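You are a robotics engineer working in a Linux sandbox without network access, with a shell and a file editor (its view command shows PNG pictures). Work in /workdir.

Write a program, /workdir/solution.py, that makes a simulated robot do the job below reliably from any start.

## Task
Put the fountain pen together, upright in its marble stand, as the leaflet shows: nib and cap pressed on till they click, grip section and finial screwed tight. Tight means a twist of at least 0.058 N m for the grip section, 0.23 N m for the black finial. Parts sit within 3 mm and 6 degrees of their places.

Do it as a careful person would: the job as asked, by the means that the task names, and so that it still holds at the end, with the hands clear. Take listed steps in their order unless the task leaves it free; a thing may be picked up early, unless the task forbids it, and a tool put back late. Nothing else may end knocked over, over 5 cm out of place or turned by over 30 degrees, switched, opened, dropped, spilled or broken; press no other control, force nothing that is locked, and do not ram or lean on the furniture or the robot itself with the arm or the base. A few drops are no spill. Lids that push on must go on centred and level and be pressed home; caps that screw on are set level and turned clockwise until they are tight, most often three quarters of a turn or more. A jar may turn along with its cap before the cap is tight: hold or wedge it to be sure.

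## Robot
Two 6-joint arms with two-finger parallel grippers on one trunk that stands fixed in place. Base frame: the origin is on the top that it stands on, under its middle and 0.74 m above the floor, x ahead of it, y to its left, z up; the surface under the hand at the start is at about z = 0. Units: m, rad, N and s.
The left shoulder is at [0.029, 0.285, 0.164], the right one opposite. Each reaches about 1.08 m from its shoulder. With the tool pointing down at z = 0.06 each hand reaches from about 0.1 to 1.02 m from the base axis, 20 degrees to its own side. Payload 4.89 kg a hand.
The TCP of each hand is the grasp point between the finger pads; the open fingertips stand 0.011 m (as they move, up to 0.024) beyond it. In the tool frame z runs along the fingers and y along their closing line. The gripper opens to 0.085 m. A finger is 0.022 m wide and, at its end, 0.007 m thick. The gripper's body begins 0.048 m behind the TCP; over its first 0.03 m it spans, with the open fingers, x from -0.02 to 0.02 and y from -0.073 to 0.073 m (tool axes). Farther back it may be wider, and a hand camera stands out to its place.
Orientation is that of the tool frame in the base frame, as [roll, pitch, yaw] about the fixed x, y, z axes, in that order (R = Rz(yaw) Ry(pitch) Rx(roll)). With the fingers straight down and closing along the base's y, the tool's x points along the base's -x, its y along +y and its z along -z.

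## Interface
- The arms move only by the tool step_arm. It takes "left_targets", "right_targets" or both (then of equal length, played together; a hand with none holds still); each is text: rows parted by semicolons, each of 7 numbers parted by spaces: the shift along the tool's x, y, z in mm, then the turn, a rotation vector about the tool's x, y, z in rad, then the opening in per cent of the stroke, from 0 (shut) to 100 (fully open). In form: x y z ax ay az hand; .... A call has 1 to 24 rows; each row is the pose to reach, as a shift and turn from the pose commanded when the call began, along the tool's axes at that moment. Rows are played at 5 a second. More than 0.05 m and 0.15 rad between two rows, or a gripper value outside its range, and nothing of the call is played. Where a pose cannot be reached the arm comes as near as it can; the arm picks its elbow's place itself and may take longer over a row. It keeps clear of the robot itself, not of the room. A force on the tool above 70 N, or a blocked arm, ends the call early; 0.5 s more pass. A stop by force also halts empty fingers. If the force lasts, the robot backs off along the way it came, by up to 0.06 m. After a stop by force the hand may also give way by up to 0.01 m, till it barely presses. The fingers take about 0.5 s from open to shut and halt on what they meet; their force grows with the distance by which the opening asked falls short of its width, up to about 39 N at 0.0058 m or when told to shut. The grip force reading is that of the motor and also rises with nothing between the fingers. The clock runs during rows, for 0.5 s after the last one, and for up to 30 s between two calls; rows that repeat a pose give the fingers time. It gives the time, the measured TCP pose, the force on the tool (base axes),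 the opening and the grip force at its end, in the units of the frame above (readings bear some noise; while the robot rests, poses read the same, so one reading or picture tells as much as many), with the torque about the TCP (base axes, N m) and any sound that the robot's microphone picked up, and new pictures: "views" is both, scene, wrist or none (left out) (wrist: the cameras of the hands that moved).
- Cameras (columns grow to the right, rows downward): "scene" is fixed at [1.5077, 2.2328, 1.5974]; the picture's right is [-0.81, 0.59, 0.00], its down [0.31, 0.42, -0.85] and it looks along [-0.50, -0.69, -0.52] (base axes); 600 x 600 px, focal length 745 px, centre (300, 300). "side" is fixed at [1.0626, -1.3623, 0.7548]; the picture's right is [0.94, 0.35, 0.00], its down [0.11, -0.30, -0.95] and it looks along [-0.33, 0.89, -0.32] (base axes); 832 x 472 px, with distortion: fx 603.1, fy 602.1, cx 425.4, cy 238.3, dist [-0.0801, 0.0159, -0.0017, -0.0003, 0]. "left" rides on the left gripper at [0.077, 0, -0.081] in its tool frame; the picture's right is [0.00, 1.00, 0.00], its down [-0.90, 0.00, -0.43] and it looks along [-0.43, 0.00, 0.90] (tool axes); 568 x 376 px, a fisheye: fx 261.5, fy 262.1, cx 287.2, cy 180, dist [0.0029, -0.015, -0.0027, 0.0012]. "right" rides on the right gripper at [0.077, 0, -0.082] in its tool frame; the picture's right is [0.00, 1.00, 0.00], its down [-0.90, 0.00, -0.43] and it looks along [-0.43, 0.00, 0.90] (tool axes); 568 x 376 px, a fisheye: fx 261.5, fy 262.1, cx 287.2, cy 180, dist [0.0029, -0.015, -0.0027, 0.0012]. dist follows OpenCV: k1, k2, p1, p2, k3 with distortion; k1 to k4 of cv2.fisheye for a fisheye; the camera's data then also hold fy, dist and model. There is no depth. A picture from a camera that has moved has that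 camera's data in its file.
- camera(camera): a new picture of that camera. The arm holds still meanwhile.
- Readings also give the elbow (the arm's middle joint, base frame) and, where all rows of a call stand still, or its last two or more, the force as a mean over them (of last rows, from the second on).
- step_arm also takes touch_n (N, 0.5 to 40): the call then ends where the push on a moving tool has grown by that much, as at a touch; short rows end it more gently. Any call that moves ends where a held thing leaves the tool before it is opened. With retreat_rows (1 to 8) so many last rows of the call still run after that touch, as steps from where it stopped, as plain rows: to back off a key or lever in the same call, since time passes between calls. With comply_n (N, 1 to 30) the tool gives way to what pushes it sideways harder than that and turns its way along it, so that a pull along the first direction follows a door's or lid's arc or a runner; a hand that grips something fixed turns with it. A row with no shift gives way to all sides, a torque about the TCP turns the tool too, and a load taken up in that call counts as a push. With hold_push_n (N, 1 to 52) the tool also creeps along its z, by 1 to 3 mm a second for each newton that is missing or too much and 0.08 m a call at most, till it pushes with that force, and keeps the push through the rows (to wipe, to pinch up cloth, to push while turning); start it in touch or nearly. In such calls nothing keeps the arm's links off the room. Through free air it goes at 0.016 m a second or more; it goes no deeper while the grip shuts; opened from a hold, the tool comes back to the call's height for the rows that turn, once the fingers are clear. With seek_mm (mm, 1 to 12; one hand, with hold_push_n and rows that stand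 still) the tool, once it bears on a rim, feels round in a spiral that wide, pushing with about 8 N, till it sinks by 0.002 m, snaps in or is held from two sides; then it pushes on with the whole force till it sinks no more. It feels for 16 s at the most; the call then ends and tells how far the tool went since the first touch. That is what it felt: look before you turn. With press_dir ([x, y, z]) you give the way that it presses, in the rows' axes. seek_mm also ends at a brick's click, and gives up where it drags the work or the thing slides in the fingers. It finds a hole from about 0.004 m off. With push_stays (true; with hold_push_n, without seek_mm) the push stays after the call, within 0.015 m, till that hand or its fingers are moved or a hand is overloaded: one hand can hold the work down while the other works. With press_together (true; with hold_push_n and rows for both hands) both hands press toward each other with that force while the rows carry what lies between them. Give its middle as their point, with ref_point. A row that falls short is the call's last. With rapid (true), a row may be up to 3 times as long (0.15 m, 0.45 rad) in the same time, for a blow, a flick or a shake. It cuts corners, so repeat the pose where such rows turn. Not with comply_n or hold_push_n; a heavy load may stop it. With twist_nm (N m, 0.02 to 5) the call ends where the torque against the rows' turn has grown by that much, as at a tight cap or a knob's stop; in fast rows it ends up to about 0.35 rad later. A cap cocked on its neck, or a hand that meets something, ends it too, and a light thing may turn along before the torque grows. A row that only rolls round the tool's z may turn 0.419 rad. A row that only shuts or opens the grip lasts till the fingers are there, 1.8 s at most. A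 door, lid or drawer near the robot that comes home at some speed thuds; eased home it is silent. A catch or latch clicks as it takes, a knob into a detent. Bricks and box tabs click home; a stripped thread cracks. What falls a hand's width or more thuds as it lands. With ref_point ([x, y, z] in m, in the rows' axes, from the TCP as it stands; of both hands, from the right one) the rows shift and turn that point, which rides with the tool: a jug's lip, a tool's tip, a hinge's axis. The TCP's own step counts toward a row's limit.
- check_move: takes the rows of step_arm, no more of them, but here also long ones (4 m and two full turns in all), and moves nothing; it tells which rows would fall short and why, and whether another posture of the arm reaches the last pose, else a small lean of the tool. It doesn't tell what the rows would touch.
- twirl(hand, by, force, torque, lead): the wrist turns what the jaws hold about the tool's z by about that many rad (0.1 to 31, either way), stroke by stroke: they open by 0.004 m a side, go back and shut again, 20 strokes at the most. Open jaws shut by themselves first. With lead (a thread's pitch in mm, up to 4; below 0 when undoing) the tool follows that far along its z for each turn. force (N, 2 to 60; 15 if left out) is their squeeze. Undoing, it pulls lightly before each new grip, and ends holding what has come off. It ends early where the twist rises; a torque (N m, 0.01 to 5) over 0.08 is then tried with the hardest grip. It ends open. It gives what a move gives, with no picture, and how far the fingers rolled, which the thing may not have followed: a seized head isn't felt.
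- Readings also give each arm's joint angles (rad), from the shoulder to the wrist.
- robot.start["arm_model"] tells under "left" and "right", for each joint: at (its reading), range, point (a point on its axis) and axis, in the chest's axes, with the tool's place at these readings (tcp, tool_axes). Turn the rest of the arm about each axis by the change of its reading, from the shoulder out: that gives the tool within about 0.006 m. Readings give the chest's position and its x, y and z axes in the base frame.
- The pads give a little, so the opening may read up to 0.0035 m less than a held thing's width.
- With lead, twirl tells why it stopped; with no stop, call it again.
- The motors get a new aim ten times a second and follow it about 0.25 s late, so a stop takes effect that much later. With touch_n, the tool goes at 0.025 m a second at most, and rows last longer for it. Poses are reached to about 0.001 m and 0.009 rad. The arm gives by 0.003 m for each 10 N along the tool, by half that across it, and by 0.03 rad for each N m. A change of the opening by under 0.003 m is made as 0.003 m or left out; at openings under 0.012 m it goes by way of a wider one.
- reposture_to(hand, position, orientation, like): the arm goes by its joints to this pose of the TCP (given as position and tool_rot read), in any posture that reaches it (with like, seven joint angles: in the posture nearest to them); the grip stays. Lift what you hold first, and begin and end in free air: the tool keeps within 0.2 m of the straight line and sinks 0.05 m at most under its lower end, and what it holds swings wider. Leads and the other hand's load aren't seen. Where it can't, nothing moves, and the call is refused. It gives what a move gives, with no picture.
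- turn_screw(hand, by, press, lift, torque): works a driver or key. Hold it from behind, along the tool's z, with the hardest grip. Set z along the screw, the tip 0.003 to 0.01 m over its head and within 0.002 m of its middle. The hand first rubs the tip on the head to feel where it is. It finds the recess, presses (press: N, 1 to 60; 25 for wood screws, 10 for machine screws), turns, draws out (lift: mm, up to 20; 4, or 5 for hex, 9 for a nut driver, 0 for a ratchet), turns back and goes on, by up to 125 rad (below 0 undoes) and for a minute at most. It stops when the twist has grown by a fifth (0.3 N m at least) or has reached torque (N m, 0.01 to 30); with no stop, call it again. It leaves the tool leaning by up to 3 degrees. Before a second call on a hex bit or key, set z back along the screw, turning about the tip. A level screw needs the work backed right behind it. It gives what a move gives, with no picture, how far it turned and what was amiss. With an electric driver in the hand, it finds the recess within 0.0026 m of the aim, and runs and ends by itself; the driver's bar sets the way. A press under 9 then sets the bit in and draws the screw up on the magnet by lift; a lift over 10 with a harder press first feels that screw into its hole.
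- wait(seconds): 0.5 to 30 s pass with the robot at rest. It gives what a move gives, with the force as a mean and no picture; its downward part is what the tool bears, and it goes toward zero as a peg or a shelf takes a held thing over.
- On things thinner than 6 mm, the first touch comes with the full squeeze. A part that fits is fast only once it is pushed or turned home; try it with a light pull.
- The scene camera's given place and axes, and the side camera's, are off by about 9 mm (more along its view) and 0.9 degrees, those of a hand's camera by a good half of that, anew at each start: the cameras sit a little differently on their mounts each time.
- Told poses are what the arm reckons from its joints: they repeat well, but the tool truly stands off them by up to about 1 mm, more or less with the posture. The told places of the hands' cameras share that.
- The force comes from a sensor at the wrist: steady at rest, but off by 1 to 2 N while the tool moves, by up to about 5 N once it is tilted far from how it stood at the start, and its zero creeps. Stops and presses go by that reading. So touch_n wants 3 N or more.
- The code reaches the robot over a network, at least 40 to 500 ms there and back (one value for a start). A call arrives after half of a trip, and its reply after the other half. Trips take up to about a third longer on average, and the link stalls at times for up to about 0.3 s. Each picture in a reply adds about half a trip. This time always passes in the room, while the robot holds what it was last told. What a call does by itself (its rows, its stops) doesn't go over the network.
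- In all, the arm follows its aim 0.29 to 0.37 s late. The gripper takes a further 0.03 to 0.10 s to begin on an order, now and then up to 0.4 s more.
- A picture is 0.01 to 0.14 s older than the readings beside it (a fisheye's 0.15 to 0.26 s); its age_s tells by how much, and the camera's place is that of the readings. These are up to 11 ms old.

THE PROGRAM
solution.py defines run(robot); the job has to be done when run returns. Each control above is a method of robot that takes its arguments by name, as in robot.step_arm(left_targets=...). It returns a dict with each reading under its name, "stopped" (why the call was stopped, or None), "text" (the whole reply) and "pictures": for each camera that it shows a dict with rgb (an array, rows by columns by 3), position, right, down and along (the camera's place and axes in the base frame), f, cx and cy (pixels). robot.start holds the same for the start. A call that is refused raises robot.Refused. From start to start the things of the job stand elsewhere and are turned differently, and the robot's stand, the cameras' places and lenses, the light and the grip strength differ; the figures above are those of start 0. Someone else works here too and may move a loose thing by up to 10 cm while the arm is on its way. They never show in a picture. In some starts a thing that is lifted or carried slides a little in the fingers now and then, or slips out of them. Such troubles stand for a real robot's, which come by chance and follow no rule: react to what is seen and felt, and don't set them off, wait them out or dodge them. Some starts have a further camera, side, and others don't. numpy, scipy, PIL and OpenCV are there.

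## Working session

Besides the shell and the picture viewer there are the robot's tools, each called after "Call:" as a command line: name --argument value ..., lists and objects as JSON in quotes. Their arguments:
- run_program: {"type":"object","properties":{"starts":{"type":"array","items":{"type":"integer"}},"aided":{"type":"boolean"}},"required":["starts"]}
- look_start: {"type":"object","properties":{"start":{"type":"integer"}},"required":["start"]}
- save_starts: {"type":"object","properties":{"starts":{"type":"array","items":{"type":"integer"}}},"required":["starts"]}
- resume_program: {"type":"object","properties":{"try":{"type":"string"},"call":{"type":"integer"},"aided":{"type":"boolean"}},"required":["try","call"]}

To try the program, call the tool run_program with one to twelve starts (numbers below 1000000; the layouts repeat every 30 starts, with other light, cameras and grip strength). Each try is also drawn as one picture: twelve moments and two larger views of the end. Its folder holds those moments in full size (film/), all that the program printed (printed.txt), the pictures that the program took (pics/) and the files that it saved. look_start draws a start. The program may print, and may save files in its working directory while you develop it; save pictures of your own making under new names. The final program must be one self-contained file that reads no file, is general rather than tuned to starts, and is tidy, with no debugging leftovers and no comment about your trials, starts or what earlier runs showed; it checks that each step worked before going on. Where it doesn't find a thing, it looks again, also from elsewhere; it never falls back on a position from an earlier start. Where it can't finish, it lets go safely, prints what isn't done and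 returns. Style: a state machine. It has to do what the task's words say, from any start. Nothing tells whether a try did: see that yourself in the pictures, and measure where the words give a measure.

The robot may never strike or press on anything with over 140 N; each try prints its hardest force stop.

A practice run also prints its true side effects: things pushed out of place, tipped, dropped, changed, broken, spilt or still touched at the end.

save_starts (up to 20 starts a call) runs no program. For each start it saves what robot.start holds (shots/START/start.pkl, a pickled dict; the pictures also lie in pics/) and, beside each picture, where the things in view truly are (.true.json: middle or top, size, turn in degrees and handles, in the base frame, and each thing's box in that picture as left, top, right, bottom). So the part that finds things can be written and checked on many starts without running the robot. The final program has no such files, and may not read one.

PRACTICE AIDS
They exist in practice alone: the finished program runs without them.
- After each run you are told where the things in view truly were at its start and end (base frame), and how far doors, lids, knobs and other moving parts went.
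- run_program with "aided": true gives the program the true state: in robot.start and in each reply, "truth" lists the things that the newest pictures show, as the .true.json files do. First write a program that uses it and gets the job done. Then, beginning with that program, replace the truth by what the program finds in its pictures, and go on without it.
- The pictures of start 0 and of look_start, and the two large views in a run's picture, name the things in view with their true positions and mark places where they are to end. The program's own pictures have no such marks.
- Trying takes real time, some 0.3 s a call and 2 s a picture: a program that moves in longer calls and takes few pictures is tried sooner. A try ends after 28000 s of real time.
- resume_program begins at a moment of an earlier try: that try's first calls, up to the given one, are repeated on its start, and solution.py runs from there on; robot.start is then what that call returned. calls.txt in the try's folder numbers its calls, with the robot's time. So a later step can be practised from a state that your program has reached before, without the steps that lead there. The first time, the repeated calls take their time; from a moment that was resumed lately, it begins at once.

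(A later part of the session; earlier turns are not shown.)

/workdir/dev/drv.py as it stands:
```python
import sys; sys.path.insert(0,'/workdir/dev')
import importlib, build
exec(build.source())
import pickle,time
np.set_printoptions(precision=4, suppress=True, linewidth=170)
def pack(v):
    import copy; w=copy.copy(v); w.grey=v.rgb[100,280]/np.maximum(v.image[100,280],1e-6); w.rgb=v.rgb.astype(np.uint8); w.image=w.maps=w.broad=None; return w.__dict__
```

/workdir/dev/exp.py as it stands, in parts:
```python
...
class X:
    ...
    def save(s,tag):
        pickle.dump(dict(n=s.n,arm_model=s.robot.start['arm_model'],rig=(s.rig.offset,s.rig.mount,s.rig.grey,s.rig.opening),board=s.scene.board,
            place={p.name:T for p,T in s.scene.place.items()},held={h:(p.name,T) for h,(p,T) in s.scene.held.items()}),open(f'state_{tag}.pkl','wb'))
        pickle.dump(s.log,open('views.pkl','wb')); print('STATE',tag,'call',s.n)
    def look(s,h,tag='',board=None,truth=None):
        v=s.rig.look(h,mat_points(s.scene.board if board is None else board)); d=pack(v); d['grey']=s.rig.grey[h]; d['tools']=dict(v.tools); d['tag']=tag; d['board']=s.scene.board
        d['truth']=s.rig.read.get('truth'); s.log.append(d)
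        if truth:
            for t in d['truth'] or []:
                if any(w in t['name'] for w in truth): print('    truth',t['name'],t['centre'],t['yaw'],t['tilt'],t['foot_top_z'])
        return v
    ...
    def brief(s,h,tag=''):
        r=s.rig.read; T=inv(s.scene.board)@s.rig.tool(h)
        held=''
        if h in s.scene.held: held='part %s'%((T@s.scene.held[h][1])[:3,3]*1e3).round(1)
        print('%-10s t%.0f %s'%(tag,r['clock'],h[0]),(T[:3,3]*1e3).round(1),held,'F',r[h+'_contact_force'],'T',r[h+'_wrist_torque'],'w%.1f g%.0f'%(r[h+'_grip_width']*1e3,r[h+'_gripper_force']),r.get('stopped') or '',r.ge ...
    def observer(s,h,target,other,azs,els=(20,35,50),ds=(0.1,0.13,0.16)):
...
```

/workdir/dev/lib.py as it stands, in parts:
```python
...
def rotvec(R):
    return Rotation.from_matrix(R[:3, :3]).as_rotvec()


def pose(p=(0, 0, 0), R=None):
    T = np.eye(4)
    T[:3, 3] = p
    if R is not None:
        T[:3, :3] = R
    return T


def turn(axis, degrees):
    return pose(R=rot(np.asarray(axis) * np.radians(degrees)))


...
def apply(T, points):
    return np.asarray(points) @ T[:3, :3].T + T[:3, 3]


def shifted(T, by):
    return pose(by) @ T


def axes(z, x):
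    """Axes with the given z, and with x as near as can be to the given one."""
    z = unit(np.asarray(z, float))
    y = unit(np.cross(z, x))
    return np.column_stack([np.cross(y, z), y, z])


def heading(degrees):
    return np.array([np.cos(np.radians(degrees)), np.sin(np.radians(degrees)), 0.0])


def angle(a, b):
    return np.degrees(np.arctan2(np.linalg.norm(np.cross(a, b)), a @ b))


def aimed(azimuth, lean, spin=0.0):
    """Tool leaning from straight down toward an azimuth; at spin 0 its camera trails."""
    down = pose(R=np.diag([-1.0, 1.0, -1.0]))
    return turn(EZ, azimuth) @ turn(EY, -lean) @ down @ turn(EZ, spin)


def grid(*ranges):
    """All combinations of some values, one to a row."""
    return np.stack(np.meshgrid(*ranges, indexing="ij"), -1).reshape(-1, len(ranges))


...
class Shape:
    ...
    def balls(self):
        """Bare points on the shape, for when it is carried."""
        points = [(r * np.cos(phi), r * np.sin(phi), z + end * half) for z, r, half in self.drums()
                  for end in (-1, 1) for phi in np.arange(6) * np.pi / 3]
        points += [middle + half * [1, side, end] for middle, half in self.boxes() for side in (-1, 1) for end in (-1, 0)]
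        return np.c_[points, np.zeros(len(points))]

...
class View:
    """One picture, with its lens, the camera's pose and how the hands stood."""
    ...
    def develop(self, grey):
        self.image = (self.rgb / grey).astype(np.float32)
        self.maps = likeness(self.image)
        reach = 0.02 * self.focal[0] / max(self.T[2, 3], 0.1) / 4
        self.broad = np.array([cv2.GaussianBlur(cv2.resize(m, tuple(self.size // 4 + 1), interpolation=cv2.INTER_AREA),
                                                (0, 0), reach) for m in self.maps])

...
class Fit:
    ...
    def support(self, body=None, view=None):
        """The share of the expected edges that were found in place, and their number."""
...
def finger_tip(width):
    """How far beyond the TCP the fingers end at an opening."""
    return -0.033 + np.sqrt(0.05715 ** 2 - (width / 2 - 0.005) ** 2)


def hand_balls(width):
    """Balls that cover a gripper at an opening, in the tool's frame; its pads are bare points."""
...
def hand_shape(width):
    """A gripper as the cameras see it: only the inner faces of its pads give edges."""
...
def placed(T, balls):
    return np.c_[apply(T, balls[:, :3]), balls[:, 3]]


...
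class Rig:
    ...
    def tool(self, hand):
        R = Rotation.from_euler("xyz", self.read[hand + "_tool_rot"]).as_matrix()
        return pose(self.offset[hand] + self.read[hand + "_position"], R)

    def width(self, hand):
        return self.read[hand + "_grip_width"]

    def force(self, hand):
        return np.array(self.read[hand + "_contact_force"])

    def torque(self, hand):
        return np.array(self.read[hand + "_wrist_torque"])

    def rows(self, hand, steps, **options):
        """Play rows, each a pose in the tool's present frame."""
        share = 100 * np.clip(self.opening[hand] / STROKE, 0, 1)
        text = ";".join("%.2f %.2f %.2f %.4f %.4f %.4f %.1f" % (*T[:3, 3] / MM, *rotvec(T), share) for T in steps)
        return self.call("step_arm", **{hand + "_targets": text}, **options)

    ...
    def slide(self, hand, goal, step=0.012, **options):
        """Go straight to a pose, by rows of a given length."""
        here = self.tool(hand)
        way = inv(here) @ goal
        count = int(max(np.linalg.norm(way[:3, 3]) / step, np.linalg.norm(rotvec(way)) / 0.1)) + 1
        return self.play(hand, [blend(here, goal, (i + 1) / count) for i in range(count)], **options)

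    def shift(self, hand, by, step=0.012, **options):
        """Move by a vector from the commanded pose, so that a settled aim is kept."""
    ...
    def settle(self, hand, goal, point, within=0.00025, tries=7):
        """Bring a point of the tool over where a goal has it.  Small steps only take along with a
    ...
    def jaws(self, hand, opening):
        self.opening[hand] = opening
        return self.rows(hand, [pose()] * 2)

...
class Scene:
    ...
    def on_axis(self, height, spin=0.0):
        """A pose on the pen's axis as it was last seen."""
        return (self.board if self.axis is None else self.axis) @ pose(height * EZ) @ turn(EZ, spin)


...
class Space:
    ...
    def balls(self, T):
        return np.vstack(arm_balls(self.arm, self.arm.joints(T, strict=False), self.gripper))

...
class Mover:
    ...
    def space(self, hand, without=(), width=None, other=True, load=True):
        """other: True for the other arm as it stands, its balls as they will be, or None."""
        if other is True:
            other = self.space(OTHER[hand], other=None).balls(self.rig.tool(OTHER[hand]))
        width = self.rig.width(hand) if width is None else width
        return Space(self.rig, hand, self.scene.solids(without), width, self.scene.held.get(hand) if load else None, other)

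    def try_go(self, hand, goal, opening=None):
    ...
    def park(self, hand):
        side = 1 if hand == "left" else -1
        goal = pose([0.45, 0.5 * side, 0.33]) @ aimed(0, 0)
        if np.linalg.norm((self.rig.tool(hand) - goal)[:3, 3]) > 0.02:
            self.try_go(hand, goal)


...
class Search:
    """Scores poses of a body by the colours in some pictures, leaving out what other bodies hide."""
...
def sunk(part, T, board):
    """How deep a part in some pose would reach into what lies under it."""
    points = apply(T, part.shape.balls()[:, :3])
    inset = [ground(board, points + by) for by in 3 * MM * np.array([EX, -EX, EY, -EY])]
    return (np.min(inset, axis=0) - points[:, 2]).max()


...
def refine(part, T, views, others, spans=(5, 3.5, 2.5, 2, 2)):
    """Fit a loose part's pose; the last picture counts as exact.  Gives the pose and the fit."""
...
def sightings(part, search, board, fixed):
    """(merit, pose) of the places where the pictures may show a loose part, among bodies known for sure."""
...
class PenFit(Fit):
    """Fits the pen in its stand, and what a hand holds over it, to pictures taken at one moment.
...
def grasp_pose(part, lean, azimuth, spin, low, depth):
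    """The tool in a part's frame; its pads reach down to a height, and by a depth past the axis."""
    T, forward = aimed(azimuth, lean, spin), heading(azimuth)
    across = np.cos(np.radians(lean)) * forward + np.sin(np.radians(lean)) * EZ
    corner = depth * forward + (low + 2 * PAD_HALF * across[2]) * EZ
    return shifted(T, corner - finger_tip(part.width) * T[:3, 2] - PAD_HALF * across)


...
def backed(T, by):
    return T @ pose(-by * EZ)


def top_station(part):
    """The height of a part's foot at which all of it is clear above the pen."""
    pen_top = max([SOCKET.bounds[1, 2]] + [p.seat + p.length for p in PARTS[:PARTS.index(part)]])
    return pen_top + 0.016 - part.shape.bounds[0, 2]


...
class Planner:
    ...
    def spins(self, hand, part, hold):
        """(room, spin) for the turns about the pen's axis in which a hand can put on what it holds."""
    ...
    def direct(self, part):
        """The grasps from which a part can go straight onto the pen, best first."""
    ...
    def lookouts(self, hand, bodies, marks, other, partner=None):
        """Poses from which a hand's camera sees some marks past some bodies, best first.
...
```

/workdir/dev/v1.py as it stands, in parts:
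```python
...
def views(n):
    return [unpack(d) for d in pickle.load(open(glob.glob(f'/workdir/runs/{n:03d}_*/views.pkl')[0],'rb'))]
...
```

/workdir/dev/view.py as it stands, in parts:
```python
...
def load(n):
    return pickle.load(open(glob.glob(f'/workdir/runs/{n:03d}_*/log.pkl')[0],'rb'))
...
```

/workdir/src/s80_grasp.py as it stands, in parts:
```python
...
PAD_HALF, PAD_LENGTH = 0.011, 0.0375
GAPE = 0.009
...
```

```bash
cd /workdir && cat >> dev/exp.py <<'E'
def centred(part,hold):
    z=hold[:3,2]*[1,0,1]; m=part.zone.mean()*EZ; R=axes(z,hold[:3,0]); return pose(apply(hold,m)*[1,0,1]-R@m,R)
def marks_at(T,z0,z1,r):
    return apply(T,[r*heading(a)+z*EZ for a in range(0,360,60) for z in (z0,z1)])
class Y(X):
    def __init__(s,robot,state=None):
        super().__init__(robot,state); s.pl=Planner(s.mover)
        s.scene.pen=[p for p in PARTS if p in s.scene.place and np.linalg.norm((s.scene.place[p]-s.scene.board)[:2,3])<0.02]
    def pick(s,part,leans=None,hand=None,name=''):
        rig,scene,mover=s.rig,s.scene,s.mover
        for g in s.pl.direct(part):
            if (leans and g.key[1] not in leans) or (hand and g.hand!=hand): continue
            mover.park(OTHER[g.hand])
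            if mover.try_go(g.hand,backed(g.tool,0.05),part.width+GAPE): break
        h=g.hand; print('grasp',g.merit,g.key); G=inv(scene.place[part])@g.tool
        v=s.look(h,part.name+' hover',truth=[name])
        T,f=refine(part,scene.place[part],[v],scene.bodies([part])+[(SHEET,scene.board)]); print('refined',f.support(),f.x*1e3)
        T=shifted(T,sunk(part,T,scene.board)*EZ) if abs(T[2,2])<0.9 else T
        scene.place[part]=T; G=T@G
        rig.slide(h,backed(G,0.012)); rig.slide(h,G,step=0.003,touch_n=4); s.brief(h,'at'); s.look(h,part.name+' at')
        rig.jaws(h,0); s.brief(h,'closed')
        scene.held[h]=(part,centred(part,inv(rig.tool(h))@scene.place.pop(part)))
        rig.shift(h,0.04*EZ); s.brief(h,'lifted'); s.look(h,part.name+' lifted',truth=[name]); return h
    def carry(s,h,spin=None):
        rig,scene,mover=s.rig,s.scene,s.mover; part,hold=scene.held[h]
        for room,sp in s.pl.spins(h,part,hold):
            if mover.try_go(h,scene.on_axis(top_station(part),sp)@inv(hold)): break
        s.spin=sp; print('spin',sp,room)
        o=OTHER[h]; space=mover.space(h,other=None)
        other=np.vstack([space.balls(scene.on_axis(z,sp)@inv(hold)) for z in (part.seat,top_station(part))])
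        near=scene.on_axis(part.entry+0.008,sp); tool=near@inv(hold)
        bodies=[(hand_shape(rig.width(h)),tool)]; marks=marks_at(near,-0.012,0.004,part.width/2)
        t=time.time()
        for T in s.pl.lookouts(o,bodies,marks,other,(tool@rig.mount[h])[:3,3]):
            if mover.try_go(o,T,STROKE): break
        print('observer %.1fs'%(time.time()-t),(inv(scene.board)@T@MOUNT)[:3,3])
    def align(s,h,height,name='',off=(0,0,0)):
        rig,scene=s.rig,s.scene; part,hold=scene.held[h]
        V=[s.look(k,part.name+' over',truth=[name] if k==h else None) for k in HANDS]
        t=time.time(); f=PenFit(rig,scene,V,h); x=f.x.reshape(-1,6)*1e3
        print('fit %.1fs'%(time.time()-t),'part',np.round(f.support(len(scene.pen)+2),2),'all',np.round(f.support(),2),'board',x[0].round(1),'axis',x[1].round(1),'hold',x[2].round(1))
        scene.held[h]=(part,f.hold); s.axis=f.axis
        print('   rel',((inv(f.axis)@rig.tool(h)@f.hold)[:3,3]*1e3).round(2))
        goal=shifted(f.axis@pose(height*EZ)@turn(EZ,s.spin)@inv(f.hold),np.array(off)*MM)
        n,miss=rig.settle(h,goal,f.hold[:3,3]); print('   settled',n,(miss*1e3).round(2))
    def rel(s,h,tag=''):
        r=s.rig.read; print('%-10s'%tag,'part rel',((inv(s.axis)@s.rig.tool(h)@s.scene.held[h][1])[:3,3]*1e3).round(2),'F',r[h+'_contact_force'],'T',r[h+'_wrist_torque'],(r.get('stopped') or '')[:30],r.get('sound') or '')
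    def down(s,h,height,touch=8,step=0.002):
        now=(inv(s.axis)@s.rig.tool(h)@s.scene.held[h][1])[2,3]
        r=s.rig.shift(h,(height-now)*s.axis[:3,2],step=step,touch_n=touch); s.rel(h,'down'); return r
    def release(s,h,name=''):
        rig,scene=s.rig,s.scene; part,hold=scene.held.pop(h); scene.place[part]=rig.tool(h)@hold; scene.pen.append(part)
        rig.jaws(h,part.width+GAPE); rig.shift(h,-0.05*rig.tool(h)[:3,2]); s.see(OTHER[h],part,name)
    def see(s,h,part,name=''):
        v=s.look(h,part.name+' on',truth=[name]); f=PenFit(s.rig,s.scene,[v],h,unsure=part); T=inv(f.axis)@f.place[part]
        print('on pen',(T[:3,3]*1e3).round(1),'tilt %.1f spin %.0f'%(angle(T[:3,2],EZ),np.degrees(np.arctan2(T[1,0],T[0,0]))),np.round(f.support(s.scene.pen.index(part)),2),'axis',(f.x[6:11]*1e3).round(1))
        s.scene.place[part]=s.scene.on_axis(0)@T; return T
E
cat > solution.py <<'E'
exec(open('/workdir/dev/exp.py').read())
def run(robot):
    x=Y(robot,(10,'band')); rig,scene,mover=x.rig,x.scene,x.mover; B=scene.board
    for p in PARTS[:3]: scene.place[p]=scene.on_axis(p.seat)
    V=[]
    for d in pickle.load(open('/workdir/runs/010_start0/views.pkl','rb'))[2:10]:
        v=View.__new__(View); v.__dict__.update(d); v.rgb=v.rgb.astype(np.float32); v.develop(v.grey); V.append(v)
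    fixed=[(s,B@T) for s,T in FIXTURES]+[(p.shape,B@p.holder) for p in PARTS[:3]]
    se=Search(V,[b for b in fixed if b[0] is not MARBLE])
    for p in PARTS[3:]:
        m,T=sightings(p,se,B,fixed)[0]; scene.place[p]=T; print(p.name,m,apply(T,p.shape.middle),T[:3,2],T[:3,0])
    x.save('found')
    # mat touch
    for h,k in (('right',-1),('left',1)):
        mover.park(OTHER[h])
        for p,az,lean in (((0.12,0.05*k),0,0),((0.04,0.3*k),90,0),((0.12,0.06*k),180,40)):
            T=B@pose([*p,0.008])@aimed(az,lean)@pose([-0.011*(lean>0),0,-0.0242])
            if mover.try_go(h,shifted(T,0.02*EZ),0.0):
                rig.slide(h,T); rig.shift(h,-0.014*EZ,step=0.0007,touch_n=3)
                low=placed(inv(B)@rig.tool(h),hand_balls(0.0))[:,2].min(); print(h,p,lean,'lowest point at touch %.2f'%(low*1e3),rig.force(h),rig.width(h)); rig.shift(h,0.03*EZ)
    h=x.pick(GRIP,name='grip'); x.carry(h); x.align(h,GRIP.entry+0.008,'grip'); x.align(h,GRIP.entry+0.003,'grip'); x.save('grip_over')
    x.down(h,GRIP.seat); x.look(OTHER[h],'grip down',truth=['grip']); x.release(h,'grip'); x.save('grip_on')
E
```

```text
(no output)
```

Call:
resume_program --try "010_start0" --call 96 --aided true

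```text
start 0: the program ran to its end; ended at 260 s after 47 calls; force stops 0; side effects: none; picture: runs/013_start0/film.png
truly, at the start (base frame, m): pen barrel middle [0.595, -0.12, 0.053], turned 90.0 degrees; ink cartridge middle [0.595, -0.2, 0.05], turned 90.0 degrees; gold band middle [0.495, -0.12, 0.024], turned 90.0 degrees; pocket clip middle [0.532, -0.096, 0.018], turned 49.0 degrees; grip section middle [0.581, 0.011, 0.016], turned 90.0 degrees; gold nib middle [0.428, 0.156, 0.014], turned 37.0 degrees; teal pen cap middle [0.525, 0.235, 0.019], turned 142.0 degrees; black finial middle [0.622, 0.122, 0.018], turned -46.0 degrees; marble pen stand middle [0.505, 0.0, 0.035], turned 90.0 degrees; fountain pen board middle [0.515, 0.0, 0.03], turned 90.0 degrees; fountain pen leaflet middle [0.239, 0.0, 0.133], turned 90.0 degrees
truly, at the end (base frame, m): pen barrel middle [0.505, 0.0, 0.075], turned 90.0 degrees; ink cartridge middle [0.506, 0.0, 0.084], turned 92.0 degrees; gold band middle [0.505, 0.0, 0.104], turned 90.0 degrees; pocket clip middle [0.532, -0.096, 0.018], turned 49.0 degrees; grip section middle [0.505, 0.0, 0.125], turned 65.0 degrees; gold nib middle [0.428, 0.156, 0.014], turned 37.0 degrees; teal pen cap middle [0.525, 0.235, 0.019], turned 142.0 degrees; black finial middle [0.622, 0.122, 0.018], turned -46.0 degrees; marble pen stand middle [0.505, 0.0, 0.035], turned 90.0 degrees; fountain pen board middle [0.515, 0.0, 0.03], turned 90.0 degrees; fountain pen leaflet middle [0.239, 0.0, 0.133], turned 90.0 degrees; stamp carousel board middle [0.5, 0.0, -0.239], turned 90.0 degrees
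grip section 0.30195463957937774 [0.5771 0.0153 0.0184] [-0.9758  0.1737  0.1324] [-0.1303  0.0236 -0.9912]
gold nib 0.20163495993023214 [0.4335 0.1567 0.0137] [-0.5795  0.8148  0.0154] [-0.8147 -0.5789 -0.0336]
cap 0.2443726852628997 [0.5255 0.2386 0.0145] [-0.6092 -0.7927  0.0209] [-0.0129 -0.0165 -0.9998]
pocket clip 0.14296795401557058 [ 0.5308 -0.0897  0.0163] [ 0.7712 -0.6334 -0.0634] [-0.5019 -0.5439 -0.6726]
black finial 0.27947113282950414 [0.6173 0.1226 0.0178] [-0.02   -0.0029  0.9998] [ 0.9998 -0.0004  0.02  ]
STATE found call 96
right (0.12, -0.05) 0 lowest point at touch -1.88 [ 0.3 -0.2  1.2] 0.0
right (0.04, -0.3) 0 lowest point at touch -2.04 [0.5 0.7 0.5] 0.0
left (0.12, 0.05) 0 lowest point at touch -0.88 [ 0.2 -0.1  0.6] 0.0
left (0.04, 0.3) 0 lowest point at touch -1.17 [0.3 0.  0.7] 0.0
grasp 2.614445020267603 ('left', 75, 0, np.float64(-0.006), np.float64(0.008))
    truth grip section [0.581, 0.011, 0.016] 90.0 91 [0.007, 0.026]
refined (np.float64(0.42166353512307797), np.float64(30.359774528861614)) [-0.1607 -3.6709 -0.1282  4.2175  4.1847 93.9095  0.    ]
at         t231 l [77.4 12.1 26.6]  F [0.2, -0.3, 0.0] T [0.03, 0.02, 0.02] w24.0 g0  
closed     t233 l [77.4 12.1 26.6]  F [0.1, 0.0, 0.0] T [0.03, 0.0, 0.02] w15.1 g39  
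lifted     t234 l [77.7 11.6 66.2] part [85.9 11.  47. ] F [0.2, -0.1, -1.0] T [0.02, 0.01, -0.01] w15.1 g39  
    truth grip section [0.581, 0.011, 0.056] 89.0 91 [0.046, 0.066]
spin 230 0.018865613515927866
observer 7.8s [-0.0391 -0.0675  0.1853]
    truth grip section [0.503, -0.002, 0.147] 65.0 9 [0.132, 0.162]
fit 0.4s part [ 0.79 31.44] all [  0.67 404.12] board [-0.9 -0.4 -0.3 -0.5 -0.   0.3] axis [-0.  -0.1 -0.   3.1  1.9 -0. ] hold [ 3.2 -0.   2.9 -0.2 25.7  0.7]
   rel [ -1.52  -1.14 123.87]
   settled 3 [-0.04 -0.06  1.69]
    truth grip section [0.505, -0.001, 0.144] 65.0 7 [0.129, 0.159]
fit 0.4s part [ 0.85 32.24] all [  0.65 393.05] board [-0.8 -0.1 -0.2 -0.4 -0.2  0.3] axis [ 0.  -0.1 -0.   4.1 -2.8  0. ] hold [ 0.1 -0.  -0.3  0.1 21.4 -0.3]
   rel [  0.47   0.15 120.58]
   settled 2 [ 0.24 -0.02  0.52]
STATE grip_over call 138
down       part rel [  0.11  -0.73 102.18] F [0.3, -1.7, 4.7] T [0.09, -0.15, -0.08] stopped in row 9 (left hand):  
    truth grip section [0.505, -0.002, 0.125] 65.0 6 [0.111, 0.14]
    truth grip section [0.505, 0.0, 0.125] 65.0 0 [0.111, 0.139]
on pen [ -0.5  -0.5 102.2] tilt 0.4 spin -130 [ 0.82 90.28] axis [-0.  -0.  -0.   2.7 -2.1]
STATE grip_on call 143
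```

```bash
cd /workdir && tail -3 runs/013_start0/calls.txt && cat >> dev/exp.py <<'E'
    def tr(s,h,*names):
        v=s.look(h,'tr'); print('      ',' | '.join('%s %s y%s t%s z%s'%(t['name'][-7:],t['centre'][:2],t['yaw'],t['tilt'],t['foot_top_z'][0]) for t in s.rig.read['truth'] if any(n in t['name'] for n in names)))
    def above(s,h,part,low,azs=(0,90,180,270)):
        rig,scene,mover=s.rig,s.scene,s.mover
        z=(inv(scene.on_axis(0))@scene.place[part])[2,3]
        for az in azs:
            G=scene.on_axis(z)@grasp_pose(part,0,az,0,low*MM,0.011)
            if mover.try_go(h,backed(G,0.04+part.length),part.width+GAPE): break
        else: print('NO WAY'); return
        rig.slide(h,backed(G,0.004)); rig.settle(h,G,np.zeros(3)); rig.shift(h,(G-rig.tool(h))[2,3]*EZ); return G
E
cat > solution.py <<'E'
exec(open('/workdir/dev/exp.py').read())
def run(robot):
    x=Y(robot,(13,'grip_on')); rig,scene,mover=x.rig,x.scene,x.mover; B=scene.board
    h,o='left','right'
    G=x.above(h,GRIP,4,(90,0)); x.brief(h,'at'); x.tr(o,'grip','barrel','band')
    rig.jaws(h,0); x.brief(h,'closed'); x.tr(o,'grip','barrel','band'); x.save('grip_held')
    for k in range(3):
        for i in range(3):
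            rig.rows(h,[turn(EZ,10*j) for j in (1,2,3)]+[turn(EZ,30)]*2); x.brief(h,'turned'); x.tr(o,'grip','barrel','band')
        rig.jaws(h,GRIP.width+GAPE); x.tr(o,'grip','barrel','band')
        rig.rows(h,[turn(EZ,-18*j) for j in range(1,6)]); rig.jaws(h,0)
E
```

```text
141 258.1 s step_arm
142 259.8 s step_arm
143 259.9 s camera
```

Call:
resume_program --try "013_start0" --call 143 --aided true

```text
start 0: the program ran to its end; ended at 307 s after 39 calls; force stops 0; side effects: fp section is still touched; picture: runs/014_start0/film.png
truly, at the start (base frame, m): pen barrel middle [0.595, -0.12, 0.053], turned 90.0 degrees; ink cartridge middle [0.595, -0.2, 0.05], turned 90.0 degrees; gold band middle [0.495, -0.12, 0.024], turned 90.0 degrees; pocket clip middle [0.532, -0.096, 0.018], turned 49.0 degrees; grip section middle [0.581, 0.011, 0.016], turned 90.0 degrees; gold nib middle [0.428, 0.156, 0.014], turned 37.0 degrees; teal pen cap middle [0.525, 0.235, 0.019], turned 142.0 degrees; black finial middle [0.622, 0.122, 0.018], turned -46.0 degrees; marble pen stand middle [0.505, 0.0, 0.035], turned 90.0 degrees; fountain pen board middle [0.515, 0.0, 0.03], turned 90.0 degrees; fountain pen leaflet middle [0.239, 0.0, 0.133], turned 90.0 degrees
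truly, at the end (base frame, m): pen barrel middle [0.505, -0.001, 0.075], turned -176.0 degrees; ink cartridge middle [0.506, 0.0, 0.083], turned -173.0 degrees; gold band middle [0.506, -0.001, 0.104], turned -176.0 degrees; pocket clip middle [0.532, -0.096, 0.018], turned 49.0 degrees; grip section middle [0.505, -0.001, 0.125], turned 156.0 degrees; gold nib middle [0.428, 0.156, 0.014], turned 37.0 degrees; teal pen cap middle [0.525, 0.235, 0.019], turned 142.0 degrees; black finial middle [0.622, 0.122, 0.018], turned -46.0 degrees; marble pen stand middle [0.505, 0.0, 0.035], turned 90.0 degrees; fountain pen board middle [0.515, 0.0, 0.03], turned 90.0 degrees; fountain pen leaflet middle [0.239, 0.0, 0.133], turned 90.0 degrees; stamp carousel board middle [0.5, 0.0, -0.239], turned 90.0 degrees
       barrel [0.505, 0.0] y90.0 t0 z0.035 | ld band [0.505, 0.0] y90.0 t0 z0.101 | section [0.505, 0.0] y65.0 t0 z0.111
STATE grip_held call 152
turned     t279 l [  0.7  -0.2 130.7]  F [4.2, -0.8, 1.0] T [-0.03, 0.46, 0.32] w15.7 g39  
        barrel [0.505, 0.0] y60.0 t0 z0.035 | ld band [0.505, 0.0] y60.0 t0 z0.101 | section [0.506, 0.0] y35.0 t0 z0.111
turned     t281 l [ -0.    0.1 130.4]  F [0.0, -0.1, -0.1] T [0.03, 0.02, 0.01] w15.7 g39  
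        barrel [0.505, 0.0] y30.0 t0 z0.035 | ld band [0.505, 0.0] y30.0 t0 z0.101 | section [0.505, 0.0] y5.0 t0 z0.111
turned     t282 l [  0.1   0.2 130.2]  F [-0.8, 0.9, -0.2] T [0.16, 0.21, 0.01] w15.7 g39  
        barrel [0.506, 0.0] y0.0 t0 z0.035 | ld band [0.505, 0.0] y0.0 t0 z0.101 | section [0.506, 0.0] y-25.0 t0 z0.111
        barrel [0.505, 0.0] y0.0 t0 z0.035 | ld band [0.505, 0.0] y0.0 t0 z0.101 | section [0.505, 0.0] y-25.0 t0 z0.111
turned     t289 l [  1.2   0.1 130.7]  F [2.9, -0.5, 1.0] T [-0.04, 0.38, 0.24] w15.7 g39  
        barrel [0.506, 0.0] y-29.0 t1 z0.036 | ld band [0.506, 0.0] y-29.0 t1 z0.102 | section [0.506, 0.0] y-55.0 t1 z0.112
turned     t291 l [ -0.2  -0.2 130.1]  F [0.3, 0.0, -0.3] T [0.0, 0.04, 0.01] w15.7 g39  
        barrel [0.505, 0.0] y-58.0 t0 z0.035 | ld band [0.505, 0.0] y-58.0 t0 z0.101 | section [0.505, 0.0] y-85.0 t0 z0.111
turned     t293 l [ -0.4  -0.  130.1]  F [0.1, -0.1, -0.1] T [0.09, 0.02, 0.0] w15.7 g39  
        barrel [0.505, -0.001] y-88.0 t0 z0.035 | ld band [0.505, 0.0] y-88.0 t0 z0.101 | section [0.505, 0.0] y-115.0 t0 z0.111
        barrel [0.505, -0.001] y-88.0 t0 z0.035 | ld band [0.505, 0.0] y-88.0 t0 z0.101 | section [0.505, -0.001] y-115.0 t0 z0.111
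turned     t299 l [  1.1  -0.  130.9]  F [2.6, 0.7, 1.2] T [0.04, 0.44, 0.26] w15.7 g38  
        barrel [0.506, -0.001] y-118.0 t0 z0.036 | ld band [0.506, 0.0] y-117.0 t0 z0.102 | section [0.506, -0.001] y-144.0 t0 z0.112
turned     t301 l [ -0.5  -0.2 130.1]  F [0.3, 0.4, -0.5] T [0.0, 0.06, 0.0] w15.7 g38  
        barrel [0.505, -0.001] y-147.0 t1 z0.035 | ld band [0.505, -0.001] y-147.0 t1 z0.101 | section [0.504, -0.001] y-174.0 t1 z0.111
turned     t303 l [ -0.2   0.1 130. ]  F [-0.6, 0.6, -0.3] T [0.13, 0.06, -0.01] w15.7 g39  
        barrel [0.505, 0.0] y-177.0 t1 z0.035 | ld band [0.505, -0.001] y-176.0 t1 z0.101 | section [0.505, 0.0] y156.0 t1 z0.111
        barrel [0.505, -0.001] y-177.0 t0 z0.035 | ld band [0.506, -0.001] y-176.0 t0 z0.101 | section [0.505, -0.001] y156.0 t0 z0.111
```

```bash
cd /workdir
cat >> src/s80_grasp.py <<'E'

    def arc(self, hand, part, low, other):
        """(first azimuth, degrees) of the longest clockwise turn that a hand can give a part from above."""
        space = self.mover.space(hand, self.scene.pen, part.width + GAPE, other)
        step, best, run, last = 10, (0, 0), 0, None
        for azimuth in np.arange(720, 0, -step):
            tools = [self.scene.on_axis(part.seat + up) @ grasp_pose(part, 0, azimuth, 0, low, PAD_HALF) for up in (0, 0.005)]
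            joints = space.arm.joints(tools[0])
            if space.room(*tools) < 0.006:
                last = None
                continue
            run = run + step if last is not None and abs(joints[5] - last) < 1 else 0
            last = joints[5]
            if run > best[1]:
                best = (azimuth + run, run)
        return best

    def holds(self, part, height):
        """(hand, pose) of the ways to hold the pen from the side at some height, roomiest first."""
        found = []
        for hand in HANDS:
            space = self.mover.space(hand, self.scene.pen, part.width + 2 * GAPE, other=None)
            for lean, spin, azimuth in grid((85, 78, 70), (180, 0), np.arange(0, 360, 8)):
                T = self.scene.on_axis(height) @ backed(aimed(azimuth, lean, spin), finger_tip(part.width) - 0.012)
                room = space.room(T, backed(T, 0.02), backed(T, 0.04))
                if room > 0.005:
                    joints = space.arm.joints(T)
                    slack = min(*(joints - space.arm.low), *(space.arm.high - joints))
                    found.append((min(room, 0.015, 0.1 * slack) + lean * 1e-4, hand, T))
        return [(hand, T) for _, hand, T in sorted(found, key=lambda item: -item[0])]
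E
cat >> dev/exp.py <<'E'
    def hold(s,holds,height,part,low):
        rig,scene,mover=s.rig,s.scene,s.mover
        for h in HANDS: mover.park(h)
        for o,H in s.pl.holds(holds,height):
            h=OTHER[o]; arc=s.pl.arc(h,part,low*MM,mover.space(o,width=holds.width+GAPE,other=None).balls(H))
            if arc[1]>=80 and mover.try_go(o,backed(H,0.04),holds.width+2*GAPE): break
        print('holder',o,H[:3,2].round(2),H[2,0].round(1),'arc',arc)
        s.see(o,part); rig.slide(o,backed(H,0.003)); rig.slide(o,H); s.brief(o,'holder at'); rig.jaws(o,0); s.brief(o,'holds'); s.see(o,part)
        return h,o,arc
E
cat > solution.py <<'E'
exec(open('/workdir/dev/exp.py').read())
def run(robot):
    x=Y(robot,(13,'grip_on')); rig,scene,mover=x.rig,x.scene,x.mover; B=scene.board
    h,o,(a0,arc)=x.hold(BARREL,0.073,GRIP,4)
    G=x.above(h,GRIP,4,(a0,)); x.brief(h,'at'); x.tr(o,'grip','barrel','band')
    rig.jaws(h,0); x.brief(h,'closed'); x.tr(o,'grip','barrel','band'); x.save('grip_held')
    n=min(arc,120)//30
    for k in range(5):
        for i in range(n):
            rig.rows(h,[turn(EZ,10*j) for j in (1,2,3)]+[turn(EZ,30)]*3); x.brief(h,'turned'); x.tr(o,'grip','barrel')
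        rig.jaws(h,GRIP.width+GAPE); x.brief(h,'open')
        rig.rows(h,[turn(EZ,-15*j) for j in range(1,2*n+1)]); rig.jaws(h,0); x.save('stroke%d'%k)
E
```

```text
(no output)
```

Call:
resume_program --try "013_start0" --call 143 --aided true

```text
start 0: the program ran to its end; ended at 349 s after 66 calls; force stops 0; side effects: fp barrel is still touched; fp section is still touched; picture: runs/015_start0/film.png
truly, at the start (base frame, m): pen barrel middle [0.595, -0.12, 0.053], turned 90.0 degrees; ink cartridge middle [0.595, -0.2, 0.05], turned 90.0 degrees; gold band middle [0.495, -0.12, 0.024], turned 90.0 degrees; pocket clip middle [0.532, -0.096, 0.018], turned 49.0 degrees; grip section middle [0.581, 0.011, 0.016], turned 90.0 degrees; gold nib middle [0.428, 0.156, 0.014], turned 37.0 degrees; teal pen cap middle [0.525, 0.235, 0.019], turned 142.0 degrees; black finial middle [0.622, 0.122, 0.018], turned -46.0 degrees; marble pen stand middle [0.505, 0.0, 0.035], turned 90.0 degrees; fountain pen board middle [0.515, 0.0, 0.03], turned 90.0 degrees; fountain pen leaflet middle [0.239, 0.0, 0.133], turned 90.0 degrees
truly, at the end (base frame, m): pen barrel middle [0.505, -0.001, 0.075], turned 90.0 degrees; gold band middle [0.504, -0.001, 0.104], turned 90.0 degrees; pocket clip middle [0.532, -0.096, 0.018], turned 49.0 degrees; grip section middle [0.505, -0.001, 0.124], turned -32.0 degrees; gold nib middle [0.428, 0.156, 0.014], turned 37.0 degrees; teal pen cap middle [0.525, 0.235, 0.019], turned 142.0 degrees; black finial middle [0.622, 0.122, 0.018], turned -46.0 degrees; marble pen stand middle [0.505, -0.001, 0.035], turned 90.0 degrees; fountain pen board middle [0.515, 0.0, 0.03], turned 90.0 degrees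; fountain pen leaflet middle [0.239, 0.0, 0.133], turned 90.0 degrees; stamp carousel board middle [0.5, 0.0, -0.239], turned 90.0 degrees
t0 z0.035 | section [0.505, -0.001] y-57.0 t0 z0.111
turned     t310 r [  0.6  -0.1 128.6]  F [2.5, 0.3, -0.2] T [-0.12, -0.19, 0.01] w15.7 g39  
        barrel [0.505, -0.001] y90.0 t0 z0.035 | section [0.505, -0.001] y-86.0 t0 z0.111
turned     t312 r [  0.5  -0.5 128.5]  F [3.2, 0.0, 0.5] T [0.01, -0.17, 0.02] w15.7 g39  
        barrel [0.505, -0.001] y90.0 t0 z0.035 | section [0.505, -0.001] y-116.0 t0 z0.11
open       t313 r [ -0.3   0.1 128.5]  F [0.0, 0.8, 0.4] T [-0.14, 0.02, 0.0] w24.3 g0  
STATE stroke1 call 182
turned     t318 r [  0.4  -0.4 129.1]  F [2.4, 2.5, -0.1] T [-0.04, -0.02, 0.03] w15.1 g38  
        barrel [0.505, -0.001] y90.0 t0 z0.035 | section [0.505, -0.001] y-148.0 t1 z0.11
turned     t320 r [  0.5  -0.5 129.2]  F [4.3, 1.5, 0.5] T [-0.11, -0.17, 0.02] w15.1 g39  
        barrel [0.505, -0.001] y90.0 t0 z0.035 | section [0.504, -0.001] y-178.0 t1 z0.11
turned     t322 r [  0.5  -0.5 129.1]  F [4.5, 1.7, 0.3] T [-0.06, -0.15, 0.03] w15.1 g39  
        barrel [0.505, -0.001] y90.0 t0 z0.035 | section [0.504, -0.001] y152.0 t0 z0.11
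open       t325 r [  0.6  -0.6 129.3]  F [-0.6, 0.3, 0.0] T [-0.04, -0.06, 0.02] w24.0 g0  
STATE stroke2 call 191
turned     t330 r [  0.1  -0.1 129.2]  F [2.7, -0.5, -0.2] T [-0.14, -0.14, 0.04] w15.1 g39  
        barrel [0.505, -0.001] y90.0 t0 z0.035 | section [0.505, -0.001] y120.0 t0 z0.11
turned     t332 r [  0.2  -0.1 129.2]  F [3.5, -0.6, 0.7] T [-0.16, -0.06, 0.02] w15.1 g38  
        barrel [0.505, -0.001] y90.0 t0 z0.035 | section [0.505, -0.001] y90.0 t0 z0.11
turned     t334 r [  0.3  -0.1 129.1]  F [3.7, -0.6, 0.4] T [-0.13, 0.0, 0.05] w15.1 g39  
        barrel [0.505, -0.001] y90.0 t0 z0.035 | section [0.505, -0.001] y60.0 t0 z0.11
open       t335 r [ -0.4  -0.6 129.1]  F [-0.2, 0.6, 0.0] T [-0.08, -0.02, 0.01] w24.0 g0  
STATE stroke3 call 200
turned     t341 r [  0.1  -0.1 128.8]  F [3.0, -0.8, 1.2] T [-0.22, -0.2, 0.0] w14.9 g39  
        barrel [0.505, 0.0] y90.0 t0 z0.035 | section [0.505, -0.001] y28.0 t0 z0.11
turned     t343 r [  0.1  -0.1 128.8]  F [2.4, -1.0, 0.7] T [-0.12, -0.14, 0.0] w14.9 g39  
        barrel [0.505, -0.001] y90.0 t0 z0.035 | section [0.505, -0.001] y-3.0 t0 z0.11
turned     t345 r [  0.5  -0.4 128.7]  F [1.8, -0.6, -0.1] T [-0.12, -0.21, 0.02] w14.9 g39  
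        barrel [0.505, -0.001] y90.0 t0 z0.035 | section [0.505, -0.001] y-32.0 t0 z0.11
open       t346 r [ -0.9  -0.8 129. ]  F [0.1, 0.9, 0.3] T [-0.12, 0.01, 0.01] w24.0 g0  
STATE stroke4 call 209
```

```bash
cd /workdir && cut -c1-190 runs/015_start0/printed.txt | head -24
```

```text
holder left [-0.6  -0.77 -0.21] 1.0 arc (np.int64(460), 100)
    truth pen barrel [0.505, 0.0, 0.075] 90.0 0 [0.035, 0.114]
    truth gold band [0.505, 0.0, 0.104] 90.0 0 [0.101, 0.107]
    truth pocket clip [0.532, -0.096, 0.018] 49.0 91 [0.003, 0.033]
    truth grip section [0.505, 0.0, 0.125] 65.0 0 [0.111, 0.139]
    truth gold nib [0.428, 0.156, 0.014] 37.0 90 [0.008, 0.02]
    truth teal pen cap [0.525, 0.235, 0.019] 142.0 90 [0.006, 0.032]
    truth black finial [0.622, 0.122, 0.018] -46.0 0 [0.009, 0.027]
    truth marble pen stand [0.505, 0.0, 0.035] 90.0 0 [0.009, 0.061]
    truth fountain pen board [0.515, 0.0, 0.03] 90.0 0 [0.0, 0.059]
    truth fountain pen leaflet [0.239, 0.0, 0.133] 90.0 0 [0.0, 0.265]
    truth stamp carousel board [0.5, 0.0, -0.239] 90.0 0 [-0.252, -0.226]
on pen [ -0.5  -0.6 101.1] tilt 0.2 spin -130 [ 0.86 75.49] axis [ 0.   0.  -0.  -2.3  4.3]
holder at  t279 l [ 7.7  9.9 75.5]  F [0.3, -1.9, 1.9] T [0.08, -0.13, -0.11] w33.2 g0  
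holds      t280 l [ 7.6  9.9 75.5]  F [0.2, -2.1, 2.3] T [0.11, -0.14, -0.1] w15.7 g38  
    truth pen barrel [0.506, 0.0, 0.075] 90.0 0 [0.035, 0.114]
    truth gold band [0.505, -0.001, 0.104] 90.0 0 [0.101, 0.107]
    truth pocket clip [0.532, -0.096, 0.018] 49.0 91 [0.003, 0.033]
    truth grip section [0.506, 0.0, 0.125] 65.0 0 [0.111, 0.139]
    truth gold nib [0.428, 0.156, 0.014] 37.0 90 [0.008, 0.02]
    truth teal pen cap [0.525, 0.235, 0.019] 142.0 90 [0.006, 0.032]
    truth black finial [0.622, 0.122, 0.018] -46.0 0 [0.009, 0.027]
    truth marble pen stand [0.505, 0.0, 0.035] 90.0 0 [0.009, 0.061]
    truth fountain pen board [0.515, 0.0, 0.03] 90.0 0 [0.0, 0.059]
```

```bash
cd /workdir && sed -i "s/if truth:/if truth and truth[0]:/" dev/exp.py && cat > solution.py <<'E'
exec(open('/workdir/dev/exp.py').read())
def run(robot):
    x=Y(robot,(15,'stroke4')); rig,scene,mover=x.rig,x.scene,x.mover; B=scene.board
    h,o='right','left'
    for k in range(16):
        t0=rig.torque(h)[2]; T0=rig.tool(h)
        r=rig.rows(h,[turn(EZ,7.5*j) for j in range(1,13)]+[turn(EZ,90)]*2,twist_nm=0.1)
        turned=np.degrees(rotvec(inv(T0)@rig.tool(h))[2])
        print(k,'turned %.0f'%turned,'Tz %.2f -> %.2f'%(t0,rig.torque(h)[2]),'Fz',rig.force(h)[2],'holder Tz',rig.torque(o)[2],r['stopped'] or '',r.get('sound') or '',end=''); x.tr(o,'grip','barrel')
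        if r['stopped']:
            x.save('tight')
            for i in range(14):
                r=rig.rows(h,[turn(EZ,2)]*4); print('  +2: Tz',rig.torque(h)[2],'holder',rig.torque(o)[2],r.get('sound') or '',end=''); x.tr(o,'grip','barrel')
            print(r['text']); break
        rig.jaws(h,GRIP.width+GAPE)
        rig.rows(h,[turn(EZ,-15*j) for j in range(1,7)]); rig.jaws(h,0)
E
```

```text
(no output)
```

Call:
resume_program --try "015_start0" --call 209 --aided true

```text
start 0: the program ran to its end; ended at 465 s after 80 calls; force stops 0; side effects: fp barrel is still touched; fp section is still touched; picture: runs/016_start0/film.png
truly, at the start (base frame, m): pen barrel middle [0.595, -0.12, 0.053], turned 90.0 degrees; ink cartridge middle [0.595, -0.2, 0.05], turned 90.0 degrees; gold band middle [0.495, -0.12, 0.024], turned 90.0 degrees; pocket clip middle [0.532, -0.096, 0.018], turned 49.0 degrees; grip section middle [0.581, 0.011, 0.016], turned 90.0 degrees; gold nib middle [0.428, 0.156, 0.014], turned 37.0 degrees; teal pen cap middle [0.525, 0.235, 0.019], turned 142.0 degrees; black finial middle [0.622, 0.122, 0.018], turned -46.0 degrees; marble pen stand middle [0.505, 0.0, 0.035], turned 90.0 degrees; fountain pen board middle [0.515, 0.0, 0.03], turned 90.0 degrees; fountain pen leaflet middle [0.239, 0.0, 0.133], turned 90.0 degrees
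truly, at the end (base frame, m): pen barrel middle [0.505, -0.001, 0.075], turned 90.0 degrees; gold band middle [0.504, -0.001, 0.104], turned 89.0 degrees; pocket clip middle [0.532, -0.096, 0.018], turned 49.0 degrees; grip section middle [0.504, -0.001, 0.121], turned 55.0 degrees; gold nib middle [0.428, 0.156, 0.014], turned 37.0 degrees; teal pen cap middle [0.525, 0.235, 0.019], turned 142.0 degrees; black finial middle [0.622, 0.122, 0.018], turned -46.0 degrees; marble pen stand middle [0.506, -0.001, 0.035], turned 90.0 degrees; fountain pen board middle [0.515, 0.0, 0.03], turned 90.0 degrees; fountain pen leaflet middle [0.239, 0.0, 0.133], turned 90.0 degrees; stamp carousel board middle [0.5, 0.0, -0.239], turned 90.0 degrees
ll 261
  +2: Tz 0.04 holder -0.22         barrel [0.505, -0.001] y91.0 t1 z0.035 | section [0.504, -0.001] y75.0 t1 z0.107
  +2: Tz 0.09 holder -0.23         barrel [0.505, -0.001] y91.0 t1 z0.035 | section [0.504, -0.001] y74.0 t1 z0.107
  +2: Tz 0.12 holder -0.26         barrel [0.505, -0.001] y91.0 t1 z0.035 | section [0.504, -0.001] y72.0 t1 z0.107
  +2: Tz 0.07 holder -0.26         barrel [0.505, -0.001] y91.0 t1 z0.035 | section [0.504, -0.001] y70.0 t1 z0.107
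  +2: Tz 0.13 holder -0.3         barrel [0.505, -0.001] y90.0 t1 z0.035 | section [0.504, -0.001] y69.0 t1 z0.107
  +2: Tz 0.06 holder -0.21         barrel [0.505, -0.001] y90.0 t1 z0.035 | section [0.504, -0.001] y67.0 t1 z0.107
  +2: Tz 0.14 holder -0.3         barrel [0.505, -0.001] y90.0 t1 z0.035 | section [0.504, -0.001] y65.0 t1 z0.107
  +2: Tz 0.1 holder -0.24         barrel [0.505, -0.001] y90.0 t1 z0.035 | section [0.504, -0.001] y64.0 t1 z0.107
  +2: Tz 0.2 holder -0.34         barrel [0.505, -0.001] y90.0 t1 z0.035 | section [0.504, -0.001] y62.0 t1 z0.107
  +2: Tz 0.21 holder -0.34         barrel [0.505, -0.001] y90.0 t1 z0.035 | section [0.504, -0.001] y61.0 t1 z0.107
  +2: Tz 0.14 holder -0.31         barrel [0.505, -0.001] y90.0 t1 z0.035 | section [0.504, -0.001] y59.0 t1 z0.107
  +2: Tz 0.25 holder -0.4         barrel [0.505, -0.001] y90.0 t1 z0.035 | section [0.504, -0.001] y58.0 t1 z0.107
  +2: Tz 0.21 holder -0.41         barrel [0.505, -0.001] y90.0 t1 z0.035 | section [0.504, -0.001] y56.0 t1 z0.107
  +2: Tz 0.15 holder -0.3         barrel [0.505, -0.001] y90.0 t1 z0.035 | section [0.504, -0.001] y55.0 t1 z0.107
clock: 464.6
left_position: [0.5124, 0.0092, 0.0856]
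left_tool_rot: [-3.112, -1.367, -2.278]
left_contact_force: [1.0, -2.4, 1.9]
left_mean force: [0.5, -2.07, 2.39]
left_wrist_torque: [0.3, -0.15, -0.3]
left_grip_width: 0.0157
left_gripper_force: 39.4
left_joint angles: [0.15, 0.744, 0.0, 1.518, 1.082, 0.56, 0.328]
left_elbow: [0.343, 0.3699, 0.477]
right_position: [0.5051, -0.001, 0.1399]
right_tool_rot: [3.142, -0.003, -3.042]
right_contact_force: [0.1, 1.2, 0.6]
right_mean force: [0.26, 0.71, 0.68]
right_wrist_torque: [-0.36, -0.03, 0.15]
right_grip_width: 0.0149
right_gripper_force: 38.9
right_joint angles: [0.534, 0.358, 0.0, 1.689, 2.044, 1.569, 0.435]
right_elbow: [0.185, -0.338, 0.5621]
right joints allow a turn about the tool's z of: [2.618, -3.491]
chest position: [-0.0001, 0.0001, 0.164]
chest axes: [[1.0, 0.0, 0.0], [0.0, 1.0, 0.0], [0.0, 0.0, 1.0]]
```

```bash
cd /workdir && cut -c1-260 runs/016_start0/printed.txt | head -14
```

```text
0 turned 90 Tz 0.01 -> 0.02 Fz 0.2 holder Tz -0.2          barrel [0.505, -0.001] y90.0 t0 z0.035 | section [0.505, -0.001] y-123.0 t0 z0.109
1 turned 90 Tz 0.00 -> 0.03 Fz 1.1 holder Tz -0.14          barrel [0.505, -0.001] y90.0 t0 z0.035 | section [0.505, -0.001] y147.0 t0 z0.109
2 turned 90 Tz 0.00 -> 0.00 Fz 0.5 holder Tz -0.22          barrel [0.505, -0.001] y90.0 t1 z0.035 | section [0.504, -0.001] y56.0 t1 z0.109
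3 turned 90 Tz 0.00 -> 0.02 Fz 0.7 holder Tz -0.2          barrel [0.505, -0.001] y90.0 t1 z0.035 | section [0.504, -0.001] y-34.0 t1 z0.109
4 turned 90 Tz 0.01 -> 0.02 Fz 0.3 holder Tz -0.16          barrel [0.505, -0.001] y91.0 t1 z0.035 | section [0.505, -0.001] y-125.0 t1 z0.108
5 turned 90 Tz 0.01 -> 0.01 Fz 0.7 holder Tz -0.13          barrel [0.505, -0.001] y91.0 t1 z0.035 | section [0.504, -0.001] y145.0 t1 z0.108
6 turned 90 Tz 0.02 -> 0.03 Fz -0.2 holder Tz -0.15          barrel [0.505, -0.001] y91.0 t1 z0.035 | section [0.504, -0.001] y55.0 t1 z0.108
7 turned 90 Tz 0.02 -> 0.04 Fz 0.8 holder Tz -0.21          barrel [0.505, -0.001] y91.0 t1 z0.035 | section [0.504, -0.001] y-36.0 t1 z0.108
8 turned 90 Tz 0.01 -> 0.01 Fz 0.4 holder Tz -0.19          barrel [0.505, -0.001] y91.0 t1 z0.035 | section [0.504, -0.001] y-126.0 t1 z0.107
9 turned 90 Tz 0.02 -> 0.01 Fz 0.6 holder Tz -0.2          barrel [0.505, -0.001] y91.0 t1 z0.035 | section [0.504, -0.001] y144.0 t1 z0.107
10 turned 67 Tz 0.00 -> -0.10 Fz 1.0 holder Tz -0.07 stopped in row 11 (right hand): the torque grew by the amount asked; the commanded pose is now the measured one         barrel [0.505, -0.001] y91.0 t1 z0.035 | section [0.504, -0.001] y77.0 t1 z0.107
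STATE tight call 261
  +2: Tz 0.04 holder -0.22         barrel [0.505, -0.001] y91.0 t1 z0.035 | section [0.504, -0.001] y75.0 t1 z0.107
  +2: Tz 0.09 holder -0.23         barrel [0.505, -0.001] y91.0 t1 z0.035 | section [0.504, -0.001] y74.0 t1 z0.107
```

```bash
cd /workdir && cat > solution.py <<'E'
exec(open('/workdir/dev/exp.py').read())
def run(robot):
    x=Y(robot,(16,'tight')); rig,scene,mover=x.rig,x.scene,x.mover; B=scene.board
    h,o='right','left'
    rig.jaws(h,GRIP.width+GAPE); x.tr(o,'grip','barrel'); rig.rows(h,[turn(EZ,-15*j) for j in range(1,5)]); rig.jaws(h,0); x.tr(o,'grip','barrel')
    for tq in (0.06,0.12,0.2,0.3,0.4,0.5,0.7):
        T0=rig.tool(h)
        r=rig.rows(h,[turn(EZ,2*j) for j in range(1,21)]+[turn(EZ,40)]*2,twist_nm=tq)
        print(tq,'turned %.1f'%np.degrees(rotvec(inv(T0)@rig.tool(h))[2]),'Tz',rig.torque(h)[2],rig.torque(o)[2],(r['stopped'] or '')[:20],r.get('sound') or '',end=''); x.tr(o,'grip','barrel')
        rig.jaws(h,GRIP.width+GAPE); rig.slide(h,T0); rig.jaws(h,0); print('   regripped',rig.torque(h)[2],end=''); x.tr(o,'grip','barrel')
E
```

```text
(no output)
```

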